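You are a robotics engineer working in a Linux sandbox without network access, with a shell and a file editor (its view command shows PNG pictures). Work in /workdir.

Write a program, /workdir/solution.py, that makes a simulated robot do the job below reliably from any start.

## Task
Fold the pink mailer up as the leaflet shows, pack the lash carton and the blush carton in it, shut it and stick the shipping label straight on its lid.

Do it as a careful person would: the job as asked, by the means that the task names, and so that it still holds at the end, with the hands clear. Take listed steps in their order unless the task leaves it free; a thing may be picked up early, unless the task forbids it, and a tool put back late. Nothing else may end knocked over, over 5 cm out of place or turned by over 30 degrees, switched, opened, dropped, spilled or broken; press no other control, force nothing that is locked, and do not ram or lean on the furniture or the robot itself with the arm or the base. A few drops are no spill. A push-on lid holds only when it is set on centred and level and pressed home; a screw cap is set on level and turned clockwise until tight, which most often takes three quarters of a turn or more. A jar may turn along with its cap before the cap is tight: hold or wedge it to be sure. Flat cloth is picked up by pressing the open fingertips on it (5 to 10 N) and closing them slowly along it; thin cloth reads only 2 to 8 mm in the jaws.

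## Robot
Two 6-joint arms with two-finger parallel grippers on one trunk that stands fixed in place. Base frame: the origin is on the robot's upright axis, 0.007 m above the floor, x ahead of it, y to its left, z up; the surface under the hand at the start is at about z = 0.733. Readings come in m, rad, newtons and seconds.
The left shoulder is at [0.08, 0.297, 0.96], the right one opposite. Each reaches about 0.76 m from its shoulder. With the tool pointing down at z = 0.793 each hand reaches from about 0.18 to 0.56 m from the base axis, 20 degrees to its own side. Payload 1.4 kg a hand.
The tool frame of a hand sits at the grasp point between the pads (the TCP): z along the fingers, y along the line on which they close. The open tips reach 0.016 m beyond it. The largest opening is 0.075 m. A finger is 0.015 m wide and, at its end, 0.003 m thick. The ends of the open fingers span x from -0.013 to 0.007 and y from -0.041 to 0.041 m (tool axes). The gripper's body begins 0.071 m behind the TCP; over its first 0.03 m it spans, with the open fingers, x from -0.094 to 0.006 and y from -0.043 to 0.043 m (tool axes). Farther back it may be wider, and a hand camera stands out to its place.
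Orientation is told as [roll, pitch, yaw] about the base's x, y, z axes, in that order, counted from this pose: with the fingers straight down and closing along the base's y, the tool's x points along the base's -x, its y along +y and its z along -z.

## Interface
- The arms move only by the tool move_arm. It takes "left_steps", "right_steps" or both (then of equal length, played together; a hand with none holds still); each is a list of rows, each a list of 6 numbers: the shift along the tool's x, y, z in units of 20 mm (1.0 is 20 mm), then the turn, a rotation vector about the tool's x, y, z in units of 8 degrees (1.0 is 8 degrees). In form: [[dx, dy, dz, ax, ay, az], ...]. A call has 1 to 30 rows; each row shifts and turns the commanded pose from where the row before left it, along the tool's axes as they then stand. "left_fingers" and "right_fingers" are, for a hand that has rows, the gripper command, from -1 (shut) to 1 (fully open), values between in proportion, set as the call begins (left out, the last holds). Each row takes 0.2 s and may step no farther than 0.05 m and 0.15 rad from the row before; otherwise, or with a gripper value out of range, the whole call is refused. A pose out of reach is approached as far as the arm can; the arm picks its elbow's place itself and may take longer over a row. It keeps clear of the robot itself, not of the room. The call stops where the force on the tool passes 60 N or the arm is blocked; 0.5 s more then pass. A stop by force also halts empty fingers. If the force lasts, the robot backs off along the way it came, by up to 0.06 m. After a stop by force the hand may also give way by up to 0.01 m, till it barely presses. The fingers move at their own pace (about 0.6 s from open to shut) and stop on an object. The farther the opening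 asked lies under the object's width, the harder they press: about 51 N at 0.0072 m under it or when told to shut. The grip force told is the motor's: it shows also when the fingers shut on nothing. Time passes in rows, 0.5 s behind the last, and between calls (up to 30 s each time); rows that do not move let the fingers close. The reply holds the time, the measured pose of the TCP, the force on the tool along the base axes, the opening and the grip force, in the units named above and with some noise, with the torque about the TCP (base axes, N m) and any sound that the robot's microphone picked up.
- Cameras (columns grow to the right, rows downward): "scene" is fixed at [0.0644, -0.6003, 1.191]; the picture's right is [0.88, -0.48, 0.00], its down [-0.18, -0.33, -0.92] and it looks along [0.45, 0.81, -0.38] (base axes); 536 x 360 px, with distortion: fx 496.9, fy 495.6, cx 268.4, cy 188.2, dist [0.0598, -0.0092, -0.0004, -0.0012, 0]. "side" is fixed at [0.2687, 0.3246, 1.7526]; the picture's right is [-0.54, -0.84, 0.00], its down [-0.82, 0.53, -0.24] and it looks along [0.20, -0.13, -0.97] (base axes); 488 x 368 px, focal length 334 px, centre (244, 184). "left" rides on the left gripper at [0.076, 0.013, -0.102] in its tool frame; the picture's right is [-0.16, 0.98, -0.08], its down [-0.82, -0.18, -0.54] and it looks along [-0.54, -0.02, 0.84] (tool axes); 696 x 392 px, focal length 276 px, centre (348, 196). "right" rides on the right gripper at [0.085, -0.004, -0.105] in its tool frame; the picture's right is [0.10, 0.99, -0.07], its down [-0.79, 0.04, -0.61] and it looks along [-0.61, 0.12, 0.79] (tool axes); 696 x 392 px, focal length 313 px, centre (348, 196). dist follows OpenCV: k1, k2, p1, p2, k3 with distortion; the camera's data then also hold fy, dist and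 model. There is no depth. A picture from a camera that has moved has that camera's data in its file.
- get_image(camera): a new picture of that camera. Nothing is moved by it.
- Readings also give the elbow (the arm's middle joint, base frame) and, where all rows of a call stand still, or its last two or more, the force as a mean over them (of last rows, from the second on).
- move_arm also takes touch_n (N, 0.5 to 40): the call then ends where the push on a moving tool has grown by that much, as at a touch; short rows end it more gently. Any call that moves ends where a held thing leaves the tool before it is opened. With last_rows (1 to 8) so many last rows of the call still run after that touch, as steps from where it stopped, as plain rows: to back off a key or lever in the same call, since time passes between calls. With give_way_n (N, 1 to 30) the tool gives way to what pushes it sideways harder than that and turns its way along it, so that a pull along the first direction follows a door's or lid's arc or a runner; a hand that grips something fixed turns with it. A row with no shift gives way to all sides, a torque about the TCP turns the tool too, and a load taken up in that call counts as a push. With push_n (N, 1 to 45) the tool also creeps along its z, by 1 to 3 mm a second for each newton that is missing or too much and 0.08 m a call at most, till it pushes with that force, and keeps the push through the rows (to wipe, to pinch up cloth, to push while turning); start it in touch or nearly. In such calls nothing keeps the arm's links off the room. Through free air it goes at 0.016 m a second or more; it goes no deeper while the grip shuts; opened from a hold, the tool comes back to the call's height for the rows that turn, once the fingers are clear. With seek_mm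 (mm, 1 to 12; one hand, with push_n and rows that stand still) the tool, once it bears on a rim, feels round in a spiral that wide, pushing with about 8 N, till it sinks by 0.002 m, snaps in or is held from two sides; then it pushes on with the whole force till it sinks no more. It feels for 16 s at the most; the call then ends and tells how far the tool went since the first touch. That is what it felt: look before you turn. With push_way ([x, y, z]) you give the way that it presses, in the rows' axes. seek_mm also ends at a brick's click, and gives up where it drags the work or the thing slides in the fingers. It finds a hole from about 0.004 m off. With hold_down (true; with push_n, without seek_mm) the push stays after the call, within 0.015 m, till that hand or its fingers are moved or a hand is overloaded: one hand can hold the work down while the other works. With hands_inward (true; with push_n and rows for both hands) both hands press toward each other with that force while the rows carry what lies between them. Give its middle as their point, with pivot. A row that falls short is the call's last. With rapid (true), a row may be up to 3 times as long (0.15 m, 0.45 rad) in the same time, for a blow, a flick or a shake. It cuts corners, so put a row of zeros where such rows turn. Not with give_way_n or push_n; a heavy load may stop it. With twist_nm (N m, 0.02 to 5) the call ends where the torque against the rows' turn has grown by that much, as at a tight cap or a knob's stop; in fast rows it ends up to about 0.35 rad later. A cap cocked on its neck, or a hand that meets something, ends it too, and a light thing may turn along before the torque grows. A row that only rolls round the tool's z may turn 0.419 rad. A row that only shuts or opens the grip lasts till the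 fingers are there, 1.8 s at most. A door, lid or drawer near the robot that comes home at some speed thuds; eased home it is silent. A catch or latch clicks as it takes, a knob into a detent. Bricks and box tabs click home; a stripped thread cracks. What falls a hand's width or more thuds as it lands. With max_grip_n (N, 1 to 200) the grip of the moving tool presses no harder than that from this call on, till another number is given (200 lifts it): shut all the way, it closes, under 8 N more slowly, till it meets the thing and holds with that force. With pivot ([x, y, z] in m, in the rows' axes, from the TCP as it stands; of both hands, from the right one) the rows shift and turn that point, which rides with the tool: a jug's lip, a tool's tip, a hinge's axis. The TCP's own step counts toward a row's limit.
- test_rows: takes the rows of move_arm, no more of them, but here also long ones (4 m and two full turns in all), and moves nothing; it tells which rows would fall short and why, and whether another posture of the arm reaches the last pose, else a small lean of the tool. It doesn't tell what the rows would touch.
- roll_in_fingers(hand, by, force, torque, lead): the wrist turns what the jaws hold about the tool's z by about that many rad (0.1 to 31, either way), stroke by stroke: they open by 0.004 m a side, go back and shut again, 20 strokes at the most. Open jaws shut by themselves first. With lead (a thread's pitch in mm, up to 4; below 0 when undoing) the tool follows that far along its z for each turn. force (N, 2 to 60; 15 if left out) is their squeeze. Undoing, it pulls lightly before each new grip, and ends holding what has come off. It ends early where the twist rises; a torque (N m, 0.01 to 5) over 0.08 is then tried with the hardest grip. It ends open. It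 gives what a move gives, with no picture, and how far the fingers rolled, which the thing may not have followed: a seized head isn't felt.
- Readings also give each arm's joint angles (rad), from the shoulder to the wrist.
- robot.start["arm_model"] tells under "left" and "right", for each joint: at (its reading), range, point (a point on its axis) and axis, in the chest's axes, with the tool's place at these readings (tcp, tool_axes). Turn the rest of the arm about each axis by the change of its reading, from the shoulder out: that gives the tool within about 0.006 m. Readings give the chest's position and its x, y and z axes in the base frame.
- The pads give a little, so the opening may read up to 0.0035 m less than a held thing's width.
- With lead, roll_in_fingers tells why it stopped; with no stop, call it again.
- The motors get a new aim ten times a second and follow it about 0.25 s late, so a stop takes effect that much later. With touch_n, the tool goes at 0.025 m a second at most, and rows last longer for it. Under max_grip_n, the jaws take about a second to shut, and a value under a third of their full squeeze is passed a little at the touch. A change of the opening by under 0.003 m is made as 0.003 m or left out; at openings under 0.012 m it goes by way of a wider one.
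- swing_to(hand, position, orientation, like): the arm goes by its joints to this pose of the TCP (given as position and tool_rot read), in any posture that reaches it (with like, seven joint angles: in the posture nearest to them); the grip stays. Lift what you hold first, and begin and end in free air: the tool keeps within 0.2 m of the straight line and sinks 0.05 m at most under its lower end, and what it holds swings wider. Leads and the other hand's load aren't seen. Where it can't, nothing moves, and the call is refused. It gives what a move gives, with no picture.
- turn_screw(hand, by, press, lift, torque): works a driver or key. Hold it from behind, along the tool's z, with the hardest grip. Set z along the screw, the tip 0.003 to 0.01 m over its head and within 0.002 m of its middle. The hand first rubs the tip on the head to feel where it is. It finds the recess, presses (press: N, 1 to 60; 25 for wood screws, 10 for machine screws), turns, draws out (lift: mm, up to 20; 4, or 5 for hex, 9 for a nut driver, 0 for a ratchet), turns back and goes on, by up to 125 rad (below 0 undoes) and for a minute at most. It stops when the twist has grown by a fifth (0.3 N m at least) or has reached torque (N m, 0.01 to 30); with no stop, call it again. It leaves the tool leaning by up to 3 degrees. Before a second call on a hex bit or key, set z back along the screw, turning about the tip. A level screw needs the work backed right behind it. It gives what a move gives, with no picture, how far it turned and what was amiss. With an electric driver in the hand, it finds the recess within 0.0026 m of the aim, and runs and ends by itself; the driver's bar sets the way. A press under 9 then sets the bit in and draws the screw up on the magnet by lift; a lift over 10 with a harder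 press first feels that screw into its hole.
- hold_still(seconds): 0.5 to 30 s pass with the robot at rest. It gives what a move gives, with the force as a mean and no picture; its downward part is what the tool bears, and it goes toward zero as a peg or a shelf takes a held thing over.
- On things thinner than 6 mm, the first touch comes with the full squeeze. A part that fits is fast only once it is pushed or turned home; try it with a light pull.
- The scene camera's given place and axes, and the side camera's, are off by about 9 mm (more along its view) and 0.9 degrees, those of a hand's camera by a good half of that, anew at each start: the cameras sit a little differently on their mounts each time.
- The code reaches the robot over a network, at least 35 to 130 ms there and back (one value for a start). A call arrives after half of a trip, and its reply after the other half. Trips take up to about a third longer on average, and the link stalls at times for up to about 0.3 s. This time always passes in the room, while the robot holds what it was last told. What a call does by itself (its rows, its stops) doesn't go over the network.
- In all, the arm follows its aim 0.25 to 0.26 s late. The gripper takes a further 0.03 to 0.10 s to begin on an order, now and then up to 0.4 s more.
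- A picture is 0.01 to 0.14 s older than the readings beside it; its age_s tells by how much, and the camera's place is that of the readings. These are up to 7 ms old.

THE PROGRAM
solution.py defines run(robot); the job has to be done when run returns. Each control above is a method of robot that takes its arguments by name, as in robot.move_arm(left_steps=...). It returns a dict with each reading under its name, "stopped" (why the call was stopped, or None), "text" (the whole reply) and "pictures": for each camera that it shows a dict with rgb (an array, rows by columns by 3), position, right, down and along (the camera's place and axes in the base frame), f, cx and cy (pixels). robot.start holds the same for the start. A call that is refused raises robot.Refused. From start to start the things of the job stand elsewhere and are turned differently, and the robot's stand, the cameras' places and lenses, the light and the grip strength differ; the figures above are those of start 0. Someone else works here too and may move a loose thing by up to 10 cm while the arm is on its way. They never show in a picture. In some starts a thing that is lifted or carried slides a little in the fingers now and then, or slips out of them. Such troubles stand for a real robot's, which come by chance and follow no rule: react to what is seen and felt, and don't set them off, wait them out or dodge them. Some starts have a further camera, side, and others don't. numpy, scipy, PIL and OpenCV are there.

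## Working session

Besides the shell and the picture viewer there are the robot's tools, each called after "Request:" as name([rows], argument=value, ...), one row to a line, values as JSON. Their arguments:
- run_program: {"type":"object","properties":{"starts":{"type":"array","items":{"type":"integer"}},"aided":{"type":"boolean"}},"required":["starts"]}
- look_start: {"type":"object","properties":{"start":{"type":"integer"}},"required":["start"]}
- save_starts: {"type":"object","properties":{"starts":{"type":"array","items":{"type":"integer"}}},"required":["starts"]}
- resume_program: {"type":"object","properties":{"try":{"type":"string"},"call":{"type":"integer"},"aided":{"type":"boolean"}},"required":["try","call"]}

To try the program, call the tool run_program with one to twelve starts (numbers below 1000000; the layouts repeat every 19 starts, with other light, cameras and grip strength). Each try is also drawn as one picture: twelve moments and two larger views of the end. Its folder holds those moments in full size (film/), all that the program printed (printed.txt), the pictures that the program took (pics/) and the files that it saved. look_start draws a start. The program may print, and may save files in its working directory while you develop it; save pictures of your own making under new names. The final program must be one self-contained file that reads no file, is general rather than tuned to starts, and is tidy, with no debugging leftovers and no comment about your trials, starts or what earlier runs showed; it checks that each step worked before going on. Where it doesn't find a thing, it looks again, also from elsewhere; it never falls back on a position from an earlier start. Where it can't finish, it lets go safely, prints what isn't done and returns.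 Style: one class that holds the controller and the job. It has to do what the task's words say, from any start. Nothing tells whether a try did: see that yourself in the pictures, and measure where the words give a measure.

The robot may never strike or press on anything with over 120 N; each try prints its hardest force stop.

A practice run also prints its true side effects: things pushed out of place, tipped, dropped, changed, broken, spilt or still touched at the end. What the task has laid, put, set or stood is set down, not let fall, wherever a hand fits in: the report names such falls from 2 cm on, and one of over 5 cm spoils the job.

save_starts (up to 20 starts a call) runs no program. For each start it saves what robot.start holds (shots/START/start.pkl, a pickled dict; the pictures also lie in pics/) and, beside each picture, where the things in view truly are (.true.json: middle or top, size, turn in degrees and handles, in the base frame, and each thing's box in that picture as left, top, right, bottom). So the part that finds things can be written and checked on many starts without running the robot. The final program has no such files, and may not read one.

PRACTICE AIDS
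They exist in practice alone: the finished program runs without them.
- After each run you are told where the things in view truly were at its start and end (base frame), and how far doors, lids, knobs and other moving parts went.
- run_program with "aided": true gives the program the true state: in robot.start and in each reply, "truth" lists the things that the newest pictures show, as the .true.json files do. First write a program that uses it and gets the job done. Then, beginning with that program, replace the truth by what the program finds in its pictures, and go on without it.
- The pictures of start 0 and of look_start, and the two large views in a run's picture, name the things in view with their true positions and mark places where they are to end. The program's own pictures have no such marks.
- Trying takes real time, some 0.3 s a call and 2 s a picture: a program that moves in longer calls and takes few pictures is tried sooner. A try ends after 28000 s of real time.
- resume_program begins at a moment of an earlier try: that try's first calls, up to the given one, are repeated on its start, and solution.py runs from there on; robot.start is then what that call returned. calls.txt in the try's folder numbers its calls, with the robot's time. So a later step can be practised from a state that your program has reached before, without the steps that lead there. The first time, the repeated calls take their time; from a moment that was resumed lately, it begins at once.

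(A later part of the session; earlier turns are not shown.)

```bash
cd /workdir && cat src/c_calib.py src/c_see.py src/d_plan.py
```

```text
    # ---------------------------------------------------------------- finding the blank, calibrating on it

    def top_view(self, view, image, height, scale=5):
        """An image laid out on a level plane: rows run along base x from 0, columns along y from -800."""
        x, y = np.mgrid[0:1000:scale, -800:800:scale]
        pixels, depth = project(view, np.stack([x, y, np.full(x.shape, height)], -1))
        return sample(image, pixels), in_view(view, pixels, depth)

    def spot_blank(self, view):
        """The pose at which the flat blank's shape best fits a view, and the contrast of that fit."""
        pink, seen = self.top_view(view, log_pink(view["rgb"]), self.table)
        seen &= self.top_view(view, view["rgb"].max(2), self.table)[0] > 90
        if not seen.any():
            return np.eye(4), 0.0
        pink = (np.clip(pink - np.percentile(pink[seen], 30), 0, 0.4) - 0.17) * seen
        x, y, yaw, contrast = match_shape(pink, OUTLINE)
        return level_pose(x, y, self.table, yaw), contrast

    def trace_blank(self, view, blank, reaches=(30, 18, 10, 6, 4, 3), leeway=30):
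        """Follows the flat blank's outline in a view.

        Gives the camera's pose in the blank's frame, with a matrix that weighs small changes of it, or None.
        """
        points, ways = along_edges(OUTLINE, 4)
        start, shift = invert(blank) @ view["eye"], np.zeros(6)
        scale = np.array([1, 1, 1, 0.004, 0.004, 0.004])
        pink, lit = log_pink(view["rgb"]), view["rgb"].max(2) > 80
        for reach in reaches:
            eye = start @ nudge(shift * scale)
            pixels, depth = project(view, points, eye)
            normals = unit(project(view, points + ways, eye)[0] - pixels)[:, ::-1] * [-1, 1]
            offset, height = strongest_step(pink, lit, pixels, normals, reach)
            found = in_view(view, pixels, depth) & (height > 0.12)
            if found.sum() < 90:
                return None
            targets, across = (pixels + offset[:, None] * normals)[found], normals[found]

            def misfit(x):
                moved = project(view, points[found], start @ nudge(x * scale))[0]
                return np.r_[((moved - targets) * across).sum(1) / max(0.5, reach / 6), x / leeway]

            fit = least_squares(misfit, shift, loss="cauchy", max_nfev=15)
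            shift = fit.x
            if reach == 6:
                bench = np.median(sample(view["rgb"], (targets + 5 * across)[None])[0], 0)
                pink = cv2.GaussianBlur(np.float32(view["rgb"] @ ([1, -2, 1] / bench)), (0, 0), 0.7)
        if (np.abs(fit.fun) < 1.5).sum() < max(90, 0.65 * found.sum()):
            return None
        spread = np.linalg.inv(fit.jac.T @ fit.jac) * 9 + np.eye(6) * 0.5
        return start @ nudge(shift * scale), np.linalg.cholesky(np.linalg.inv(spread)).T / scale

    def finger_ends(self, hand, views):
        """The open fingers' ends: their places in the tool's frame and their pixels in the hand's camera."""
        light = np.max([view["rgb"].mean(2) for view in views], 0).astype(np.float32)
        self.unhidden[hand] = ndimage.binary_erosion(light > 95, iterations=3, border_value=1)
        ends, pixels = [], []
        for side in (-1, 1):
            end = np.array([6.3, side * (self.opening(hand) / 2 + 1.4), 15.5])
            guess, root = project(views[0], [end, end - [6, 0, 20]], self.mount[hand])[0]
            ahead = unit(guess - root)
            u, v = np.mgrid[-45:30:0.25, -35:35:0.25]
            patch = guess + u[..., None] * ahead + v[..., None] * ahead[::-1] * [-1, 1]
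            values = sample(light, patch)
            labels, count = ndimage.label(values < (np.percentile(values, 1) + np.median(values)) / 2)
            if count:
                finger = labels == 1 + np.argmax(np.bincount(labels.ravel())[1:])
                far = u[finger].max()
                ends.append(end)
                pixels.append(guess + far * ahead + v[finger & (u > far - 2)].mean() * ahead[::-1] * [-1, 1])
        return np.array(ends), np.array(pixels)

    def solve_arms(self, sights, fingers):
        """Fits both arms' errors, the hand cameras' mounts and the blank's pose to the traced views."""
        prior = np.r_[np.array([0.6, 0.8, 0.8, 2, 1, 3, 0.2, 0.5, 0.5]) * DEG, 2, 2, 2, 4, 4, 4, [0.5 * DEG] * 3]
        usual = np.r_[np.zeros(6), np.array([0.1, 0.7, 0.7]) * DEG, np.zeros(9)]
        start = self.box

        def unpack(x):
            arms = {hand: usual + prior * part for hand, part in zip(SIDE, x[4:].reshape(2, -1))}
            return start @ level_pose(*x[:3], x[3] / 200), arms

        def misfit(x):
            blank, arms = unpack(x)
            out = [x[4:]]
            for hand, values in arms.items():
                mount = self.mount[hand] @ nudge(values[12:])
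                for view, (eye, weights) in sights[hand]:
                    gap = invert(blank @ eye) @ true_tool(hand, view["joints"], values[:12]) @ mount
                    out.append(weights @ np.r_[gap[:3, 3], to_rotvec(gap[:3, :3])])
                ends, pixels = fingers[hand]
                out.append((project(view, ends, mount)[0] - pixels).ravel() / 0.5)
            return np.concatenate(out)

        fit = least_squares(misfit, np.zeros(40), max_nfev=6)
        fit = least_squares(misfit, fit.x, loss="soft_l1", f_scale=2, max_nfev=8)
        self.box, arms = unpack(fit.x)
        self.table = self.box[2, 3]
        for hand, values in arms.items():
            self.errors[hand], self.mount[hand] = values[:12], self.mount[hand] @ nudge(values[12:])
            joints = arm_joints(hand, self.aim[hand])[0] - self.trim[hand]
            self.goal[hand] = (true_tool(hand, joints, self.errors[hand]) @ pose(TIP), SLACK)

    def hover(self, hand, x, y, height, roll=0, pitch=0, yaw=0, middle=0.0):
        """A path point over the table, given for the left hand and mirrored about y = middle for the right."""
        side = SIDE[hand]
        return spot(BASE, (x, middle + side * y, self.table + height), hand_rot(side * roll, pitch, side * yaw))

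    def calibrate(self):
        """Looks at the flat blank from several poses of each hand and calibrates arms and cameras on it."""
        blank, contrast = self.spot_blank(self.look("scene"))
        middle = np.clip(blank[1, 3], -100, 130) if contrast > 0.1 else 0.0
        views, sights = {hand: [] for hand in SIDE}, {hand: [] for hand in SIDE}
        for sideways in (middle, middle - 80 * np.sign(middle + 0.1)):
            for place in SURVEY:
                self.move(fingers={hand: 75 for hand in SIDE}, speed=220,
                          **{hand: [self.hover(hand, *place, middle=sideways)] for hand in SIDE})
                for hand in SIDE:
                    view = self.look(hand)
                    views[hand].append(view)
                    blank, contrast = self.spot_blank(view)
                    traced = self.trace_blank(view, blank) if contrast > 0.07 else None
                    if traced:
                        sights[hand].append((view, traced))
            guesses = np.array([view["eye"] @ invert(eye) for hand in SIDE for view, (eye, _) in sights[hand]])
            if len(guesses):
                ends = guesses[:, :3] @ [0, 250, 0, 1]
                typical = guesses[np.linalg.norm(ends[:, None] - ends, axis=2).sum(1).argmin()]
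                self.box = level_pose(*typical[:3, 3], yaw_of(typical))
                for hand in SIDE:
                    sights[hand] = [(view, traced) for view, traced in sights[hand] if np.linalg.norm(
                        (self.box @ traced[0] - view["eye"])[:3, 3]) < 60]
            if min(map(len, sights.values())) >= 5:
                break
        else:
            raise RuntimeError("the flat mailer was not found")
        self.solve_arms(sights, {hand: self.finger_ends(hand, views[hand]) for hand in SIDE})
        self.middle = np.clip(self.box[1, 3], -100, 100)
        return views

    # ---------------------------------------------------------------- the table and the loose things

    def learn_colours(self, views):
        """Notes how the table and the flat blank look to the camera that took these views."""
        points, ways = along_edges(OUTLINE, 8)
        found = {12: [], -12: []}
        for view in views:
            for out in found:
                pixels, depth = project(view, carry(self.box, points + out * np.cross(ways, (0, 0, 1))))
                colours = sample(log_colour(view["rgb"]), pixels[None])[0]
                found[out] += list(colours[in_view(view, pixels, depth) & (colours.max(1) > 4.6)])
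        self.colours[views[0]["name"]] = [np.median(c - np.mean(c, 1)[:, None], 0) + np.median(c) for c in found.values()]

    def hues(self, view):
        """How much redder, bluer and brighter than the table each pixel is, in logs."""
        red, green, blue = np.moveaxis(log_colour(view["rgb"]) - self.colours[view["name"]][0], 2, 0)
        return red - green, blue - green, green

    def align_camera(self, view):
        """Corrects a fixed camera's pose on the flat blank; a camera that doesn't see it well is left unused."""
        blank, contrast = self.spot_blank(view)
        if np.linalg.norm(carry(blank, (0, 250, 0)) - carry(self.box, (0, 250, 0))) > 80:
            blank = self.box
        traced = self.trace_blank(view, blank, (10, 6, 4, 3), 5)
        if traced:
            view["eye"] = self.fixed_eye[view["name"]] = self.box @ traced[0]
            self.learn_colours([view])

    def mosaic(self, views, images, height, darkest=70):
        """The mean of images, one for each view, laid out at a height over the table; and how many views saw each place."""
        total, count = 0, 0
        for view, image in zip(views, images):
            layers, seen = self.top_view(view, np.dstack([image, view["rgb"].max(2)]).astype(np.float32), self.table + height)
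            seen &= layers[..., -1] > darkest
            total, count = total + layers[..., :-1] * seen[..., None], count + seen
        return np.float32(total / np.maximum(count, 1)[..., None]), count

    def find_table(self, views):
        """Finds the table's near left corner; the frame there has x along the left edge and y to the left."""
        colour, count = self.mosaic(views, (np.dstack(self.hues(view)) * [3, 3, 1] for view in views), 0)
        colour[(count == 0) | (colour[..., 0] > 0.3)] = np.nan

        def steps(yaw, places, axis):
            """The typical change of colour across each line of a turned grid."""
            x, y = np.tensordot(turn(2, yaw)[:2, :2], places, 1)
            values = np.moveaxis(sample(colour, np.dstack([y + 800, x]) / 5), axis, 0)
            return np.linalg.norm(np.median(np.nan_to_num(values[3:] - values[:-3]), 1), axis=1)

        near = {yaw: steps(yaw, np.mgrid[80:420:5, -450:450:10], 0) for yaw in np.arange(-35, 36) * DEG}
        yaw = max(near, key=lambda key: near[key].max())
        ahead = 90 + 5 * near[yaw].argmax()
        left = steps(yaw, np.mgrid[ahead + 20:ahead + 400:10, 250:900:5], 1)
        self.corner = level_pose(0, 0, self.table, yaw) @ pose((ahead, 255 + 5 * left.argmax() if left.max() > 0.12 else 800, 0))

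    def table_margin(self, points):
        """How far the outermost of the points lies inside the table's near and left edges."""
        return (carry(invert(self.corner), points)[..., :2] * [1, -1]).min()

    def carton_pixels(self, view, name):
        """The pixels of a carton's own colour, and those of the yellow stripe that both cartons have."""
        red, blue, _ = self.hues(view)
        own = (blue > 0.45) & (red > 0.12) & (blue - red > 0.17) if name == "lash" else (red > 0.25) & (blue < -0.2)
        return own & (view["rgb"].max(2) > 45), (blue < -0.3) & (red > -0.05)

    def spot_carton(self, views, name):
        """Roughly where a carton lies on the table, or None."""
        votes, count = self.mosaic(views, (self.carton_pixels(view, name)[0] for view in views), 12)
        votes = cv2.blur(votes[..., 0] * np.minimum(count, 4) ** 0.25, (9, 9))[:165, 100:]
        row, col = np.unravel_index(votes.argmax(), votes.shape)
        return pose((5 * row, 5 * col - 300, self.table)) if votes.max() > 0.3 else None

    def measure_carton(self, view, name, about):
        """A carton's frame (x along it, on its underside) and size, if a hand's view shows it whole near a frame."""
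        own, stripe = self.carton_pixels(view, name)
        whole = cv2.morphologyEx(np.uint8(own | stripe), cv2.MORPH_CLOSE, np.ones((7, 7), np.uint8))
        whole = cv2.morphologyEx(whole, cv2.MORPH_OPEN, np.ones((3, 3), np.uint8))
        labels, count = ndimage.label(whole)
        sizes = np.bincount(labels[own], minlength=count + 1)[1:]
        for index in np.argsort(-sizes)[:(sizes > 150).sum()]:
            hull = cv2.convexHull(np.argwhere(labels == index + 1)[:, ::-1].astype(np.float32))[:, 0]
            area, footprint = cv2.intersectConvexConvex(
                *(np.float32(on_plane(view, hull, about[2, 3] + z)) for z in (0, CARTON_HEIGHT)))
            if area > 1000 and in_view(view, hull, np.inf, 1).all():
                (x, y), size, angle = cv2.minAreaRect(footprint)
                frame = level_pose(x, y, about[2, 3], (angle + 90 * (size[1] > size[0])) * DEG)
                size = np.sort(size)[::-1]
                if np.abs(size / CARTONS[name] - 1).max() < 0.2 and np.linalg.norm((frame - about)[:2, 3]) < 160:
                    return frame, size
        return None

    def trace_label(self, views, frame, reaches=(12, 6, 3), hidden=-12):
        """Fits the label's frame, within its plane, to its edges beyond y = hidden; None if they aren't there."""
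        points, ways = along_edges(LABEL, 3)
        for view in views:
            view.update(image=np.minimum(3 * self.hues(view)[2], 1.5), usable=self.unhidden[view["name"]])

        def moved(x):
            return frame @ level_pose(10 * x[0], 10 * x[1], 0, 0.2 * x[2])

        def choose(view, x):
            here, ahead = (project(view, carry(moved(x), p))[0] for p in (points, points + ways))
            return unit(ahead - here)[:, ::-1] * [-1, 1], points[:, 1] > hidden

        x, fitted, shown = follow_edges(views, lambda x: carry(moved(x), points * (1 + x[3] / 100)), choose, 4, reaches)
        return moved(x) if fitted.sum() > max(30, 0.7 * shown.sum()) else None

    def spot_label(self, view):
        """The frame of the label on its dark feeder, with y toward the feeder's back, if a hand's view shows it."""
        light = (self.hues(view)[2].clip(-1, 0.1) + 0.2) * self.unhidden[view["name"]]
        light, seen = self.top_view(view, np.float32(light), self.table + FEEDER_HEIGHT)
        x, y, yaw, contrast = match_shape((light * seen)[:150, :160], LABEL * 0.9, [(-35, 5), (35, 5), (35, 65), (-35, 65)])
        frame = level_pose(x, y, self.table + FEEDER_HEIGHT, yaw)
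        steep = unit(view["eye"][:3, 3] - frame[:3, 3])[2] > 0.5
        return self.trace_label([view], frame) if contrast > 0.5 and steep and frame[0, 1] > 0.2 else None

    def pointing(self, hand, target, distance):
        """A path point at which the fingers point at a place, which puts it in clear sight of the hand's camera."""
        heading = np.arctan2(target[1] - 300 * SIDE[hand], target[0] - 60) / DEG
        options = [(spot(BASE, target - distance * slant(lean, heading), aimed(slant(lean, heading), -slant(90, heading))), lean)
                   for lean in range(-10, 61, 7)]
        return max(options, key=lambda option: self.ease(hand, option[0]) - abs(option[1] - 11) / 3)[0]

    def look_from(self, **points):
        """Takes hands, with open jaws, to path points; gives their cameras' views from there."""
        self.move(fingers=dict.fromkeys(points, 75), speed=220, **{hand: [point] for hand, point in points.items()})
        return [self.look(hand) for hand in points]

    def sight_carton(self, name, views):
        """Notes where the views show a carton; tells whether they do."""
        rough = self.spot_carton(views, name)
        if rough is not None:
            nearest = sorted(views, key=lambda view: np.linalg.norm((view["eye"] - rough)[:2, 3]))
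            found = (self.measure_carton(view, name, rough) for view in nearest)
            self.cartons[name] = next(filter(None, found), (rough, CARTONS[name]))
        return rough is not None

    def look_round(self, views):
        """Adds to the hands' views until the table, both cartons and the label are found; aligns the fixed cameras."""
        for hand in SIDE:
            self.learn_colours(views[hand])
        for index, place in enumerate(ROUNDS):
            for view in self.look_from(**{hand: self.hover(hand, *place, self.middle) for hand in SIDE}):
                views[view["name"]].append(view)
            for camera in set(self.fixed_eye) - set(self.colours):
                self.align_camera(self.look(camera))
            label = self.spot_label(views["right"][-1])
            self.label = self.label if label is None else label
            if index and all([self.sight_carton(name, views["left"]) for name in CARTONS]) and self.label is not None:
                return self.find_table(views["left"] + views["right"])
        raise RuntimeError("the label or a carton was not found")

    def find_carton(self, name):
        """Looks at a carton from close above, searching for it if it isn't where it was last seen."""
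        for place in (None, None, *ROUNDS):
            if place and not self.sight_carton(name, self.look_from(left=self.hover("left", *place, self.middle))):
                continue
            for distance in (95, 150, 95):
                before = self.cartons[name][0]
                views = self.look_from(left=self.pointing("left", before[:3, 3], distance))
                found = self.measure_carton(views[0], name, before)
                if found:
                    self.cartons[name] = found
                    if np.linalg.norm((found[0] - before)[:2, 3]) < 40:
                        return found
                elif not self.sight_carton(name, views) and distance > 100:
                    break
        raise RuntimeError(f"the {name} carton was not found")

    def find_label(self):
        """Looks at the label from close above, searching for it if it isn't where it was last seen."""
        for place in (None, None, *ROUNDS):
            if place:
                label = self.spot_label(*self.look_from(right=self.hover("right", *place, self.middle)))
                if label is None:
                    continue
                self.label = label
            label = self.spot_label(*self.look_from(right=self.pointing("right", self.label[:3, 3], 80)))
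            if label is not None:
                before, self.label = self.label, label
                if np.linalg.norm((label - before)[:2, 3]) < 30:
                    return
        raise RuntimeError("the label was not found on its feeder")


    # ---------------------------------------------------------------- making room

    def feeder_gap(self, balls):
        """How far the nearest of the balls is from the feeder and its label."""
        return np.inf if self.label is None else block_gap(balls, self.label @ pose((0, 28, -37)), (61, 71, 38))

    def ease(self, hand, *points):
        """How far, roughly in mm, path points stay from the arm's limits, its body and the feeder; 25 is ample."""
        least = 25
        for tip, _ in points:
            joints, room = arm_joints(hand, tip @ pose(-TIP))
            frames = arm_frames(hand, joints)
            least = min(least, 100 * room - 7, body_gap(frames), self.feeder_gap(arm_balls(frames)))
        return least

    def plan_places(self):
        """Chooses the mailer's pose for each stage: as far right as the feeder lets it and the right hand be."""
        def first_clear(x, heading, least, most, points, margin):
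            for y in np.arange(least, most + 1, 10):
                frame = level_pose(x, y, self.table, (heading - 90) * DEG)
                if self.feeder_gap(np.c_[carry(frame, points), np.zeros(len(points))]) > margin:
                    break
            return frame

        depth = np.clip(carry(self.box, OUTLINE)[:, 0].max() - 295, 345, 400)
        self.places = {"flat": first_clear(depth, 10, max(0, self.middle), 160, OUTLINE, 35),
                       "right": first_clear(420, 0, 50, 220, RIGHT_SWEEP, 26),
                       "left": first_clear(415, 2, 30, 110, [(206, -60, 0), (190, 60, 0)], 42)}
        for x in (425, 440, 455):
            self.places["walls"] = first_clear(x, 2, 40, 150, OUTLINE, 50)
            if self.table_margin(carry(self.places["walls"], (-160, -82, 0))) > 25:
                break

    def room_for(self, name, frame, size):
        """How far a carton at a frame is from all that the blank will sweep, the other carton and the table's edge."""
        points = carry(frame, [(x, y, 0) * np.r_[size, 0] for x in (-0.5, 0, 0.5) for y in (-0.5, 0.5)])
        other, other_size = self.cartons["blush" if name == "lash" else "lash"]
        hubs = np.array([carry(place, HUB) for place in (self.box, *self.places.values())])
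        return min(np.linalg.norm(points[:, None] - hubs, axis=2).min() - 260, self.table_margin(points) - 10,
                   block_gap(np.c_[points, np.zeros(6)], other, np.r_[other_size / 2, 20]) - 35)

    def in_nook(self, hand, nook, facing, poses):
        """The path on which a fingertip goes down by a nook of the blank, bears into it and takes it through poses."""
        seat, out = np.array([*nook[:2], 0]), slant(90, nook[2])
        inward = unit(unit([*facing[:2], 0] - seat) - 0.5 * out)

        def point(frame, off=0, z=0, press=0, squeeze=0, lead=0):
            place = carry(frame, seat + off * out + [0, 0, z])
            x, y = place[:2] - [60, 300 * SIDE[hand]]
            rot = hand_rot(-4 * SIDE[hand], min(0, 470 - np.hypot(x, y)) / 6, np.arctan2(y, x) / DEG / 2)
            return spot(BASE, place, rot, lead + frame[:3, :3] @ (squeeze * inward - [0, 0, press]))

        path = [point(poses[0], 9, z) for z in (70, 10)] + [point(poses[0], 9, 0, 1), point(poses[0], 7, 0, 4), point(poses[0], 0, 0, 4, 1)]
        path += [point(b, 0, 0, 4, 1, 4 * unit(carry(b, seat) - carry(a, seat))) for a, b in zip(poses, poses[1:])]
        return path + [point(poses[-1], 10, 0, 1, -1), point(poses[-1], 22, 15), point(poses[-1], 22, 70)]

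    def slide_blank(self, target):
        """Takes the flat blank between two fingertips and slides it toward a pose, as far as one stroke goes."""
        swing, start, end = wrap(yaw_of(target) - yaw_of(self.box)), carry(self.box, HUB), carry(target, HUB)
        strokes = []
        for part in {np.clip(swing, -limit * DEG, limit * DEG) for limit in (0, 25, 40, 55, 75)}:
            poses = []
            for share in np.linspace(0, 1, 7):
                nearer = 35 * share * min(1, abs(swing - share * part) / 0.4)
                hub = start + min(1, 1.5 * share) * (end - start) - [nearer, 0, 0]
                poses.append(level_pose(*hub, yaw_of(self.box) + share * part) @ pose(-HUB))
            for pair in NOOKS:
                left, right = sorted(pair, key=lambda nook: -poses[3][1, :2] @ nook[:2])
                paths = {"left": self.in_nook("left", left, right, poses), "right": self.in_nook("right", right, left, poses)}
                abreast = min(frame[1, :2] @ unit(np.subtract(left[:2], right[:2])) for frame in poses)
                ease = min(self.ease(hand, *path[::3]) for hand, path in paths.items()) if abreast > 0.5 else -200
                ease = min(ease, 2 * self.table_margin([tip[:3, 3] for path in paths.values() for tip, _ in path[2:-3]]) - 10)
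                strokes.append((min(ease, 10) + 20 * abreast + 25 * abs(part) - 20 * (part == 0), paths, poses[-1]))
        score, paths, self.box = max(strokes, key=lambda stroke: stroke[0])
        self.move(fingers={hand: 0 for hand in SIDE}, speed=200, **{hand: path[:2] for hand, path in paths.items()})
        self.settle(*SIDE, within=2); status(self, "over", *SIDE)
        self.move(speed=100, **{hand: path[2:-3] for hand, path in paths.items()}); status(self, f"slid {score:.0f} to {yaw_of(self.box) / DEG + 90:.0f}", *SIDE)
        for _ in range(2):
            lags = {hand: (self.goal[hand][0] - self.tip(hand))[:3, 3] * [1, 1, 0] for hand in SIDE}
            if max(map(np.linalg.norm, lags.values())) > 10:
                self.move(**{hand: [(self.goal[hand][0], self.goal[hand][1] + [np.clip(0.18 * lag, -6, 6), (0, 0, 0)])]
                             for hand, lag in lags.items()}); status(self, "slid on", *SIDE)
        self.move(**{hand: path[-3:] for hand, path in paths.items()})

    def bring_blank(self):
        """Slides the flat blank until it lies with its lid away from the robot and its left back ear in reach."""
        target = self.places["flat"]
        for stroke in range(10):
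            off = (self.box - target)[:2, 3]
            if (abs(wrap(yaw_of(target) - yaw_of(self.box))) < (6 + stroke) * DEG and -25 < off[1] < 60 and off[0] > -15
                    and carry(self.box, (-147, 88, 0))[0] < 480 + 2 * stroke):
                return
            self.slide_blank(target)
            relocate(self)
        raise RuntimeError("the flat mailer could not be slid into place")
```

```bash
cd /workdir && cat src/e_fold.py src/f_lid.py
```

```text
    # ---------------------------------------------------------------- path points on the mailer

    def near(self, hand, place, along, camera=(0, -1, 0), push=(0, 0, 0), pad=(0, 0, 0), on=BASE, at=None):
        """A path point in the mailer's frame, given for the left hand and mirrored for the right.

        pad leads from place to the middle of the jaws; on is a panel's frame that carries it all along.
        """
        mirror = np.diag([SIDE[hand], 1, 1])
        flip = mirror @ on[:3, :3]
        rot = aimed(flip @ along, flip @ camera)
        shift = rot[:, 1] * np.sign(rot[:, 1] @ flip @ pad) * np.linalg.norm(pad)
        return spot(self.box, mirror @ carry(on, place) + shift, rot, mirror @ push, None if at is None else mirror @ at)

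    def place_of(self, hand):
        """Where a hand's fingertips are in the mailer's frame, mirrored for the right hand."""
        return carry(invert(self.box), self.tip(hand)[:3, 3]) * [SIDE[hand], 1, 1]

    def shifted(self, hand, by):
        """The path point, without a push, that lies by so much (mailer's axes, mirrored) from the hand's goal."""
        return pose(self.box[:3, :3] @ (np.array([SIDE[hand], 1, 1]) * by)) @ self.goal[hand][0], SLACK

    def rise(self, hand, height=110):
        """Path points that take the load off a hand and raise it clear of the walls."""
        return [self.shifted(hand, (0, 0, 0)), self.shifted(hand, (0, -10, max(0, height - self.place_of(hand)[2])))]

    def stand_by(self, hand, y=-10):
        return self.near(hand, (-200, y, 150), slant(20, 25), slant(90, -120))

    def on_floor(self, z, press=0):
        return self.near("right", (0, 26, z), slant(32, 2), slant(90, -192), (0, 0, -press))

    def hold_floor(self):
        """Presses the mailer's floor on the table with the right hand's shut fingers."""
        self.move(fingers={"right": 0}, speed=200, right=[self.on_floor(z) for z in (60, 10, 4)] + [self.on_floor(4, 25)]); status(self, "hold", "right")

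    def let_go(self, hand, back, width=30):
        """Takes the load off a hand, opens it to width and draws it back."""
        if self.load[hand].any():
            self.move(**{hand: [self.shifted(hand, (0, 0, 0))]})
        self.move(fingers={hand: width}, **{hand: [self.shifted(hand, by) for by in ((0, 0, 0), (0, 0, 0), back)]})

    def grip(self, hand, force=200):
        """Shuts the jaws where they are; gives the width of what they hold."""
        self.move(fingers={hand: 0}, squeeze=force, **{hand: [self.goal[hand]] * (2 if force > 50 else 4)})
        return self.opening(hand)

    # ---------------------------------------------------------------- folding the tray

    def by_edge(self, hand, crease, y, pitch=0.0):
        """Gives a function for path points on arcs about the crease of a side panel that lies flat."""
        def arc(radius, angle, lean, inward=0, lift=0, pad=0, z=0):
            c, s = np.cos(angle * DEG), np.sin(angle * DEG)
            return self.near(hand, (crease - radius * c, y, z + radius * s), slant(lean, 0) + [0, pitch, 0], pad=(pad, 0, 0),
                             push=(inward * c + lift * s, 0, lift * c - inward * s))
        return arc

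    def prise(self, hand, arc, length, top=46):
        """Bends a flat side panel up by its cut edge, so that it stays ajar; tells whether the finger held on."""
        self.move(fingers={hand: 0}, speed=200, **{hand: [arc(length + 8, 0, 3, z=z) for z in (60, 8)]})
        path = [arc(length + 8, 0, 3, 0, -4)] * 2 + [arc(length + 4, 0, 3, 3, -4), arc(length, 0, 3, 6, -4), arc(length, 0, 3, 5.5, -1)]
        path += [arc(length, a, 3 - 0.4 * a, 5.5, 1.6 * min(1, a / 13)) for a in np.array([0, 0.1, 0.25, 0.5, 0.75, 1]) * top]
        self.move(speed=100, **{hand: path})
        held = np.linalg.norm(self.tip(hand)[:3, 3] - path[-1][0][:3, 3]) < 14
        status(self, f"V {held}", hand)
        self.move(fingers={hand: 0}, **{hand: [arc(length + 2, top - 6, -10), arc(length + 20, top - 16, 5)]})
        return held

    def pinch(self, hand, arc, length, depth=26):
        """Gets a finger under a panel that is ajar and pinches it."""
        self.move(fingers={hand: 30}, **{hand: [arc(length + 20, 16, 35, pad=15), arc(length + 12, 0, 48, pad=15, z=10)]})
        status(self, "before", hand)
        self.move(speed=60, **{hand: [arc(length - 10, 0, 48, 1, 0, 15, z=9)]})
        status(self, "in", hand)
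        self.move(speed=80, **{hand: [arc(length - 14, 28, 48, 2, 1, 15), arc(length - depth, 42, 48, 1, 1, 15)]})
        status(self, "under", hand)
        self.move(fingers={hand: 0}, squeeze=200, speed=40, **{hand: [arc(length - depth, 42, 48)]})
        status(self, "grip", hand)
        return self.opening(hand) > 1

    def on_front_wall(self, hand, angle, push=(0, 0, 0), back=0, lift=0, x=-45, lean=30, draw=1 / 3):
        """The path point at which a hand has the front wall between its jaws."""
        along = slant(90, 90 - lean)
        return self.near(hand, (x, -82.5, CARD / 2) - back * along, along, (-1, 0, 0), push,
                         on=pose((0, -lift * draw, lift)) @ folded({"front": angle})["front"])

    def on_lid(self, hand, angle, push=(0, 0, 0), depth=17, lift=0, tilt=0, dip=28, rake=0, gap=0, wall=None, at=None):
        """The path point at which a hand has the lid's wing between its jaws, the floor tilted about its front edge."""
        wall = angle if wall is None else wall
        frame = pose((0, -56.5 - lift / 3, lift), turn(0, tilt * DEG)) @ pose((0, 56.5, 0))
        frame = frame @ folded({"back": wall - tilt, "lid": angle - wall})["lid"]
        along = turn(1, rake * DEG) @ slant(90, -dip)
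        return self.near(hand, (-96, 184, CARD / 2) + depth * along, along, (0, -1, 0), push, (0, 0, gap / 2), frame, at)

    def take_ear(self, wall, pitch):
        """Pinches a wall's left ear; gives a function for path points that swing the wall."""
        way = PANELS[wall][1][1]
        for _ in range(4):
            if self.prise("left", self.by_edge("left", -95, 82 * way), 52):
                if self.pinch("left", self.by_edge("left", -95, 90 * way, pitch), 52):
                    break
        else:
            raise RuntimeError("no ear")
        grasp = invert(self.box) @ self.tip("left")

        def point(angle, push=(0, 0, 0), back=0):
            tip = folded({wall: angle})[wall] @ grasp @ pose((0, 0, -back))
            return spot(self.box, tip[:3, 3], tip[:3, :3], push)
        return point

    def bend_back_wall(self, target):
        """Bends the back wall up a little by its left ear, and draws the blank by that ear to a pose."""
        self.hold_floor()
        ear = self.take_ear("back", -0.2)
        self.move(left=[ear(15, (0, -0.5, 2)), ear(35, (0, -1, 1.5)), ear(58, (0, -1, 1)), ear(58, (0, 0, -3))]); status(self, 58, "left"); snap(self, "l")
        self.move(left=[ear(30, (0, 0, -1))])
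        self.move(speed=200, right=[self.on_floor(4), self.on_floor(60)]); status(self, "free", "left")
        self.box = target
        self.move(speed=120, left=[ear(30)], right=[self.on_floor(60)])
        self.settle("left", within=3); status(self, "drawn", "left")
        self.hold_floor()
        self.move(fingers={"left": 26}, left=[ear(30, back=back) for back in (0, 0, 0, 50)]); status(self, "off", "left")

    def raise_front_wall(self):
        """Pulls the front wall up by its left ear and takes it over with the right hand."""
        ear = self.take_ear("front", 0.45)
        self.move(left=[ear(15, (0, 0.5, 2)), ear(32, (0, 1, 1.5)), ear(52, (0, 1, 1)), ear(52, (0, 0, -3))]); status(self, 50, "left")
        self.move(fingers={"right": 34}, speed=200, right=self.rise("right", 80) + [self.on_front_wall("right", 56, back=66)]); status(self, "over", "left")
        self.move(speed=100, right=[self.on_front_wall("right", 50, back=55), self.on_front_wall("right", 50)]); snap(self, "f")
        self.grip("right"); status(self, "pinch", "right")
        self.move(fingers={"left": 26}, left=[ear(50, back=back) for back in (0, 0, 0, 50)]); status(self, "off", "left")

    def raise_back_wall(self):
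        """Swings the blank up by its lid, which creases the front wall; then takes the lid and creases the back wall."""
        lid = lambda *a, **k: self.on_lid("left", *a, **k)
        wall = lambda *a, **k: self.on_front_wall("right", *a, **k)
        low = lambda x, y, z: self.near("left", (x, y, z), slant(53, 5), pad=(0, 0, 36))
        self.move(fingers={"left": 72}, speed=200,
                  left=[self.shifted("left", (-20, 0, 40)), low(-190, 150, 70), low(-175, 160, 14)]); status(self, "by", "left"); snap(self, "b")
        self.move(speed=100, left=[low(-96, 165, 14)]); status(self, "in", "left"); snap(self, "b")
        stages = ((50, 5, 8, 34, 1.2, -4, 27, 24), (70, 10, 26, 54, 1.4, 10, 22, 6),
                  (76, 15, 44, 74, 1.4, 22, 15, 6), (74, 15, 58, 90, 1.6, 30, 11, 6))
        pulls = [stage[4] * slant(180 + stage[3], 90) for stage in stages]
        for (front, lift, tilt, angle, _, dip, rake, gap), pull in zip(stages, pulls):
            self.move(fingers={"left": gap + 3}, left=[lid(angle, pull, 0, lift, tilt, dip, rake, gap)], right=[wall(front, -pull, lift=lift)]); status(self, "swung", "left", "right"); angle==54 and snap(self, "b",.8,(0,20,110))
        self.grip("left"); status(self, "lid", "left", "right")
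        depth = self.place_of("left")[0] + 96 + self.place_of("right")[0] + 45
        wing = lambda angle, pull, press, lift=0, tilt=0: lid(angle, (0, -pull, -press), depth, lift, tilt, 30, 11)
        self.move(left=[wing(90, 3, 3, 12, 45), wing(90, 3, 4, 8, 22), wing(88, 2, 4)],
                  right=[wall(angle, (0, pull, up), lift=z) for angle, pull, up, z in ((86, 3, 3, 12), (84, 3, 3, 8), (84, 1.5, -1, 0))]); status(self, "down", "left", "right"); snap(self, "l")
        corner = lambda *a, **k: self.on_lid_corner("left", *a, **k)
        self.move(left=[wing(78, 1, 1)], right=[wall(84, (0, 0, -6))])
        self.move(fingers={"left": 14}, speed=60, left=[wing(80, 1, 0), corner(80, pull=1, back=25), corner(80, pull=1, back=-4)]); status(self, "deep", "left", "right")
        self.move(fingers={"left": 0}, squeeze=200, left=[corner(80, pull=1), corner(80, 0, 3, 1), corner(80, 0, 7, 1)], right=[wall(80)]); status(self, "grip", "left", "right")
        over = lambda angle, press, pull=0: corner(angle, 0, press, pull, at=None)
        self.move(left=[over(95, 10, 4), over(110, 12, 3)], right=[wall(76, (0, 3, -4)), wall(72, (0, 2, -4))]); status(self, "pre", "left", "right")
        self.move(fingers={"right": 20}, left=[over(110, 12, 1.5)], right=[wall(72, back=back) for back in (0, 0, 60)] + [self.stand_by("right", -70)]); status(self, "off", "right")
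        self.move(left=[over(122, 13, 1), over(136, 11, 0.5)]); status(self, "over", "left"); snap(self, "f")
        self.note(self.robot.hold_still(seconds=5))
        self.move(left=[over(120, 3), over(100, 2), over(82, 1)]); status(self, "back", "left")

    def on_lid_corner(self, hand, wall, lid=0, press=0, pull=0, back=0, at=(-25, 56, 120)):
        along = slant(90, -45)
        return self.near(hand, (-74, 194, CARD / 2) - back * along, along, (0, -1, 0), (0, -pull, -press),
                         on=folded({"back": wall, "lid": lid})["lid"], at=at)

    def bear_down(self, hand, point):
        """Sets the mailer down lightly, so that it comes to rest unstrained, and then presses it on the table."""
        self.move(**{hand: [(point[0], point[1] / 8)] * 3 + [point]}); status(self, "hold", hand)

    def carry_box(self, hand, target):
        up = self.shifted(hand, (0, 0, 50))
        self.move(**{hand: [up, (target @ invert(self.box) @ up[0], SLACK)]})
        self.box = target

    def fold_ear(self, hand, wall):
        way, name = 1 if wall == "back" else -1, f"left {wall} ear"
        keys = ((self.angles[wall], 46, -10, -72), (88, 49, 50, -42), (88, 48, 84, -97), (85, 51, 87, -87)) if way > 0 else (
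            (self.angles[wall], 45, 50, -150), (86, 45, 35, -140), (84, 40, 18, -128), (80, 34, 5, -120))

        def point(angle, pull=0, gap=4, up=0, radius=39):
            tilt, lean, heading, camera = (np.interp(angle, (0, 55, 95, 140), values) for values in zip(*keys))
            frame = folded({wall: tilt, name: angle})[name]
            return self.near(hand, carry(frame, (-95 - radius, way * (76 + 7 * way), -gap)) + [0, 0, up], slant(lean, heading), slant(90, camera), frame[:3, :3] @ [pull / 4, 0, pull])
        start = min(40, self.angles[f"{hand} {wall} ear"])
        self.move(fingers={hand: 0}, speed=200, **{hand: [point(0, 0, 5, 60, 90), point(min(0, start), 0, 19 + 5 * way, 6, 72), point(start, 0, 19 + 5 * way, 4)]}); status(self, "at", hand)
        self.move(speed=100, **{hand: [point(a, 2.5) for a in (15, 35, 55, 75, 95)]}); status(self, 90, hand)
        self.move(speed=100, **{hand: [point(120, 2.5)] + [point(150, 2.5)] * 3}); status(self, 140, hand); snap(self, "t")
        self.move(**{hand: [point(125, 1), point(100, up=8), point(75, up=14), point(60, gap=14, up=16)]}); status(self, "off", hand)
        self.move(**{hand: [self.shifted(hand, (-70, 0, 30))]})

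    def on_strip(self, hand, outer, ridge, radius, lean, pull=0, gap=0, z=-3, pitch=0.55):
        frame = folded({"left outer": outer, "left top": ridge / 2, "left inner": ridge / 2})["left inner"]
        return self.near(hand, carry(frame, (-168 - radius, -12, z)), slant(lean, 0) + [0, pitch, 0], push=frame[:3, :3] @ [0, 0, pull], pad=(-gap / 2, 0, 0))

    def crease_front_wall(self, hand):
        """Presses the front wall hard over the floor, so that it springs back no farther than upright."""
        def point(angle, push=0, gap=4):
            place = carry(folded({"front": angle})["front"], (-45, -108, -gap))
            return self.near(hand, place, slant(25, 20), (-1, -0.3, 0), push * slant(min(90, 190 - 1.1 * angle), 90))
        self.move(fingers={hand: 0}, speed=200, **{hand: [self.near(hand, (-45, -105, z), slant(25, 20), (-1, -0.3, 0)) for z in (110, 44)]}); status(self, "by", hand)
        self.move(speed=80, **{hand: [point(75, 1), point(90, 2, 0), point(110, 4, 0), point(130, 6, 0), point(142, 10, 0)]}); status(self, 10, hand)
        self.move(speed=80, **{hand: [point(146, 18, 0)]}); status(self, 18, hand)
        self.move(speed=80, **{hand: [point(150, 26, 0)]}); status(self, 26, hand); snap(self, "r")
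        self.note(self.robot.hold_still(seconds=6)); status(self, "held", hand)
        self.move(speed=80, **{hand: [point(140, 5, 0), point(120, 2), point(100), point(80, gap=12)]}); status(self, "off", hand)
        self.move(**{hand: [self.shifted(hand, (-40, -10, 60))]})

    def right_front_wall(self, hand):
        """Pushes the front wall upright."""
        point = lambda y, z, push=0: self.near(hand, (-70, y, z), slant(35, 60), slant(90, -150), (0, push, 0))
        self.move(speed=200, **{hand: [point(-100, 90), point(-95, 50)]})
        self.move(speed=80, **{hand: [point(-60, 50, 2), point(-56, 50, 3), point(-56, 50, 3), point(-80, 50), point(-95, 90)]}); status(self, "upright", hand)

    def roll_side(self, hand):
        point = lambda *a: self.on_strip(hand, *a)
        other, self.heard = OTHER[hand], []
        hold, up = self.goal[other], self.shifted(other, (0, 0, 55))
        under = lambda x, z, lean: self.near(hand, (x, 0, z), slant(lean, 0) + [0, 0.4, 0])
        self.move(fingers={hand: 0}, speed=200, **{hand: [under(-250, 90, 25), under(-252, 9, 25)], other: [up]}); status(self, "lifted", other); snap(self, "F")
        self.move(**{hand: [under(-208, 9, 50)]}); status(self, "at", hand)
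        self.bear_down(other, hold); relocate(self)
        self.move(**{hand: [point(15, 4, 38, 52, 1.2), point(30, 4, 35, 48, 1.5)]}); status(self, "down", hand, other); snap(self, "f")
        self.move(**{hand: [point(a, 4, 35, 60 - a / 2.2, 1.5) for a in (40, 55, 70, 90)]}); status(self, "up", hand); snap(self, "f")
        self.move(fingers={hand: 64}, **{hand: [point(90, 12, 37, 18, 1.8, g) for g in (10, 37, 64)]}); status(self, "open", hand)
        self.move(**{hand: [point(90, a, 42, 18, 4, 64) for a in (30, 55)]}); status(self, 55, hand)
        self.move(fingers={hand: 58}, **{hand: [point(90, a, 38, 8, 4, 58) for a in (80, 105)]}); status(self, 105, hand); snap(self, "f")
        astride = lambda z, gap, press=0, y=-12, pitch=0.55: self.near(hand, (-100 + gap / 2, y, z), (0, pitch, -1), push=(0, 0, -press))
        for gap, z, press in ((48, 39, 5), (38, 26, 5), (29, 17, 1)):
            self.move(fingers={hand: gap}, squeeze=200, **{hand: [astride(z, gap, press, 12 - gap / 2, 0.8 - gap / 200)]}); status(self, gap, hand)
        self.move(fingers={hand: 0}, squeeze=16, **{hand: [astride(20, 10, -1, 2, 0.7)] * 3}); status(self, "soft", hand)
        for press in (14, 22, 30):
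            self.move(fingers={hand: 0}, squeeze=7, **{hand: [astride(12, 10, press, 2, 0.7)] * 3}); status(self, f"pressed {press}", hand); self.look("scene"); status(self)
            if any("click" in sound for sound in self.heard):
                break
        self.move(**{hand: [astride(14, 10, 0, 2, 0.7)]})

    def leave_side(self, hand):
        self.move(fingers={hand: 40}, **{hand: [self.shifted(hand, by) for by in ((0, 0, 0), (0, 0, 0), (0, -20, 90))]}); status(self, "off", hand)

    def press_ridge(self, hand):
        """Presses the tabs of a rolled side home."""
        point = lambda z, press=0: self.near(hand, (-89, -8, z), (0.08, 0.45, -1), (-1, 0, 0), (0, 0, -press))
        self.move(fingers={hand: 0}, speed=200, **{hand: [self.aside(hand), point(90), point(74)]})
        for press in (6, 15, 25):
            self.move(**{hand: [point(66, press)] * 2}); status(self, press, hand)
        self.move(speed=200, **{hand: [point(68), point(100), self.aside(hand)]}); status(self, "off")

    # ---------------------------------------------------------------- the lid

    def aside(self, hand):
        """A path point beside the tray from which the hand can go in clear of the open lid."""
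        return self.near(hand, (-180, -50, 120), slant(40, 0), (-1, -0.4, 0))

    def turned(self, hand):
        """A path point beside the tray, half way round from aside to the hand's pose at the wing."""
        return self.near(hand, (-190, 20, 130), slant(45, 0))

    def hold_front_wall(self, hand):
        point = lambda lift=12, press=0: self.on_front_wall(hand, 90, (0, 0, -press), lift=lift, x=-47, lean=40, draw=0)
        self.move(fingers={hand: 30}, speed=200, **{hand: [self.aside(hand), point(70), point()]})
        self.grip(hand)
        self.move(**{hand: [point(press=12.5)]}); status(self, "hold", hand)

    def leave_front_wall(self, hand):
        self.let_go(hand, (0, 0, 60), 30)
        self.move(speed=200, **{hand: [self.aside(hand)]})

    def behind_wing(self, hand, lid, angle, push=0, gap=3, radius=41, width=66, y=168, pitch=0.0):
        """The path point at which a hand's open jaws are astride the wing, with the rear finger on its outside."""
        frame = folded({"back": 90, "lid": lid + 2.5 * push * np.cos(angle * DEG), "left wing": angle})["left wing"]
        force = frame[:3, :3] @ [-push * max(0, 0.4 - angle / 200) * (radius > 0), 0, push]
        return self.near(hand, carry(frame, (-87.2 - radius, y + angle / 12, -gap)), slant(42, 0) + [0, pitch, 0], (1, 0, 0), force, (0, width / 2, 0))

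    def raise_lid(self, hand):
        """Pushes the lid upright from behind."""
        lid = self.angles["lid"]
        point = lambda angle, push, gap, radius=-12: self.behind_wing(hand, angle, 0, push, gap, radius, y=190, pitch=0.15)
        self.move(fingers={hand: 66}, speed=200, **{hand: [self.turned(hand), point(lid, 0, 22, 70), point(lid, 0, 22)]}); status(self, "at", hand)
        self.move(speed=100, **{hand: [point(lid / 2, 3, 3), point(0, 4, 3), point(7, 4, 3)]}); status(self, "pushed", hand)
        self.move(**{hand: [point(0, 0, 20), point(0, 0, 22, 80)]}); status(self, "off", hand)

    def fold_wing(self, hand):
        """Pushes a wing round with one finger and squeezes it on the lid, so that it springs back to square."""
        point = lambda *args: self.behind_wing(hand, self.angles["lid"], *args)
        self.move(fingers={hand: 66}, speed=200, **{hand: [self.turned(hand), point(0, 0, 22, 85), point(0, 0, 20)]}); status(self, "at", hand); snap(self, "t")
        self.move(speed=100, **{hand: [point(a, 4) for a in (15, 40, 65, 90)]}); status(self, 90, hand); snap(self, "t")
        self.move(speed=100, **{hand: [point(a, 3) for a in (115, 135)]}); status(self, 135, hand); snap(self, "t f")
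        self.move(fingers={hand: 0}, squeeze=200, **{hand: [point(a, 0, 2, 38, w) for a, w in ((135, 50), (145, 26), (170, 10), (170, 10))]}); status(self, 170, hand); snap(self, "t")
        self.move(fingers={hand: 66}, **{hand: [point(170, 0, 2, 38, 10), point(150, 0, 2, 34, 36), point(120, 0, 2, 34, 66), point(80, 0, 40, 34, 66), self.turned(hand), self.aside(hand)]}); status(self, "off", hand)

    def fold_tuck(self, hand):
        def point(angle, lid, back=0):
            along = slant(90, -65)
            return self.near(hand, (-55, 258, CARD / 2) - back * along, along, (-1, 0, 0), on=folded({"back": 90, "lid": lid, "tuck": angle})["tuck"])
        lid = self.angles["lid"]
        self.move(fingers={hand: 36}, speed=200, **{hand: [self.near(hand, (-170, 10, 220), slant(35, 10), (-1, 0, 0)), self.near(hand, (-115, 56 - 2.7 * lid, 215), slant(30, 0), (-1, 0, 0)), point(0, lid)]}); status(self, "at", hand)
        self.grip(hand)
        self.move(**{hand: [point(a, -5) for a in (20, 45, 70, 92)]}); status(self, 90, hand)
        self.move(**{hand: [point(70, -3), point(45, 0)]}); status(self, 45, hand)
        self.move(fingers={hand: 36}, **{hand: [point(45, 0, back) for back in (0, 0, 50)]}); status(self, "off", hand)
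        self.angles.update(lid=0, tuck=44)

    def shut_lid(self, hand):
        """Takes the corner of lid and tuck between the jaws, swings it in behind the front wall and presses the lid home."""
        def point(panel, radius, lid, tuck, pitch, width, press, gap=0, push=0):
            place = carry(folded({"back": 90, "lid": lid, "tuck": tuck})[panel], (-20, 229.2 + radius, -gap))
            return self.near(hand, place, slant(pitch, 90) + [0.42, 0, 0], (-1, 0, 0), (0, push, -press), (0, np.sign(radius) * width / 2, 0))
        on_tuck = lambda lid, tuck, pitch, press, push=0, gap=0: point("tuck", 46, lid, tuck, pitch, 66, press, gap, push)
        on_lid = lambda lid, pitch, width, press, gap=0: point("lid", -34, lid, 0, pitch, width, press, gap)
        other, lid, tuck = OTHER[hand], self.angles["lid"], self.angles["tuck"]
        behind = lambda x=-55, y=64.5, z=40, push=0: self.near(other, (x, y, z), slant(42, 0), push=(0, -push, 0))
        self.move(fingers={other: 0}, speed=200, **{other: [behind(-150, 75, 80), behind(y=75), behind()]})
        self.settle(other); status(self, "behind", other)
        self.move(fingers={hand: 66}, **{hand: [point("tuck", 75, lid, tuck, 25, 66, 0, 20), on_tuck(lid, tuck, 20, 0, gap=12)]}); self.settle(hand); status(self, "over", hand)
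        self.move(speed=80, **{hand: [on_tuck(6, 55, 15, 2), on_tuck(8, 72, 10, 4, 0.5), on_tuck(6, 88, 5, 6, 2.2)], other: [behind(), behind(), behind(push=0.8)]}); status(self, 88, hand)
        self.move(speed=80, **{hand: [on_tuck(5, 100, -3, 6.5, 3), on_tuck(5, 112, -8, 6.5, 3)], other: [behind(push=1.2)]}); status(self, "bent", hand); snap(self, "L", 1.2, (0, 0, 120))
        self.move(fingers={hand: 44}, squeeze=200, **{hand: [on_lid(10, -10, 44, 3)] * 2, other: [behind()]}); status(self, "grip", hand); snap(self, "L", 1.2, (0, 0, 120))
        self.move(speed=80, **{hand: [on_lid(a, a - 20, 44, 5) for a in (20, 35, 50)]}); status(self, 50, hand); snap(self, "L", 1.2, (0, 0, 120))
        self.move(speed=80, **{hand: [on_lid(a, a - 20, 44, 5) for a in (60, 68)]}); status(self, 68, hand); snap(self, "L", 1.2, (0, 0, 120))
        self.move(fingers={hand: 48}, **{hand: [on_lid(70, 12, 48, 4.5)]}); status(self, 70, hand); snap(self, "L", 1.2, (0, 0, 120))
        self.move(fingers={hand: 70}, **{hand: [on_lid(72, 0, 70, 4.5)]}); status(self, 72, hand); snap(self, "L", 1.2, (0, 0, 120))
        self.move(speed=60, **{hand: [on_lid(91, 10, 70, 8)]}); status(self, "shut", hand)
        self.note(self.robot.hold_still(seconds=7)); status(self, "held", hand)
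        self.move(**{hand: [on_lid(91, 10, 70, 0, gap) for gap in (0, 70)]}); status(self, "off", hand)
```

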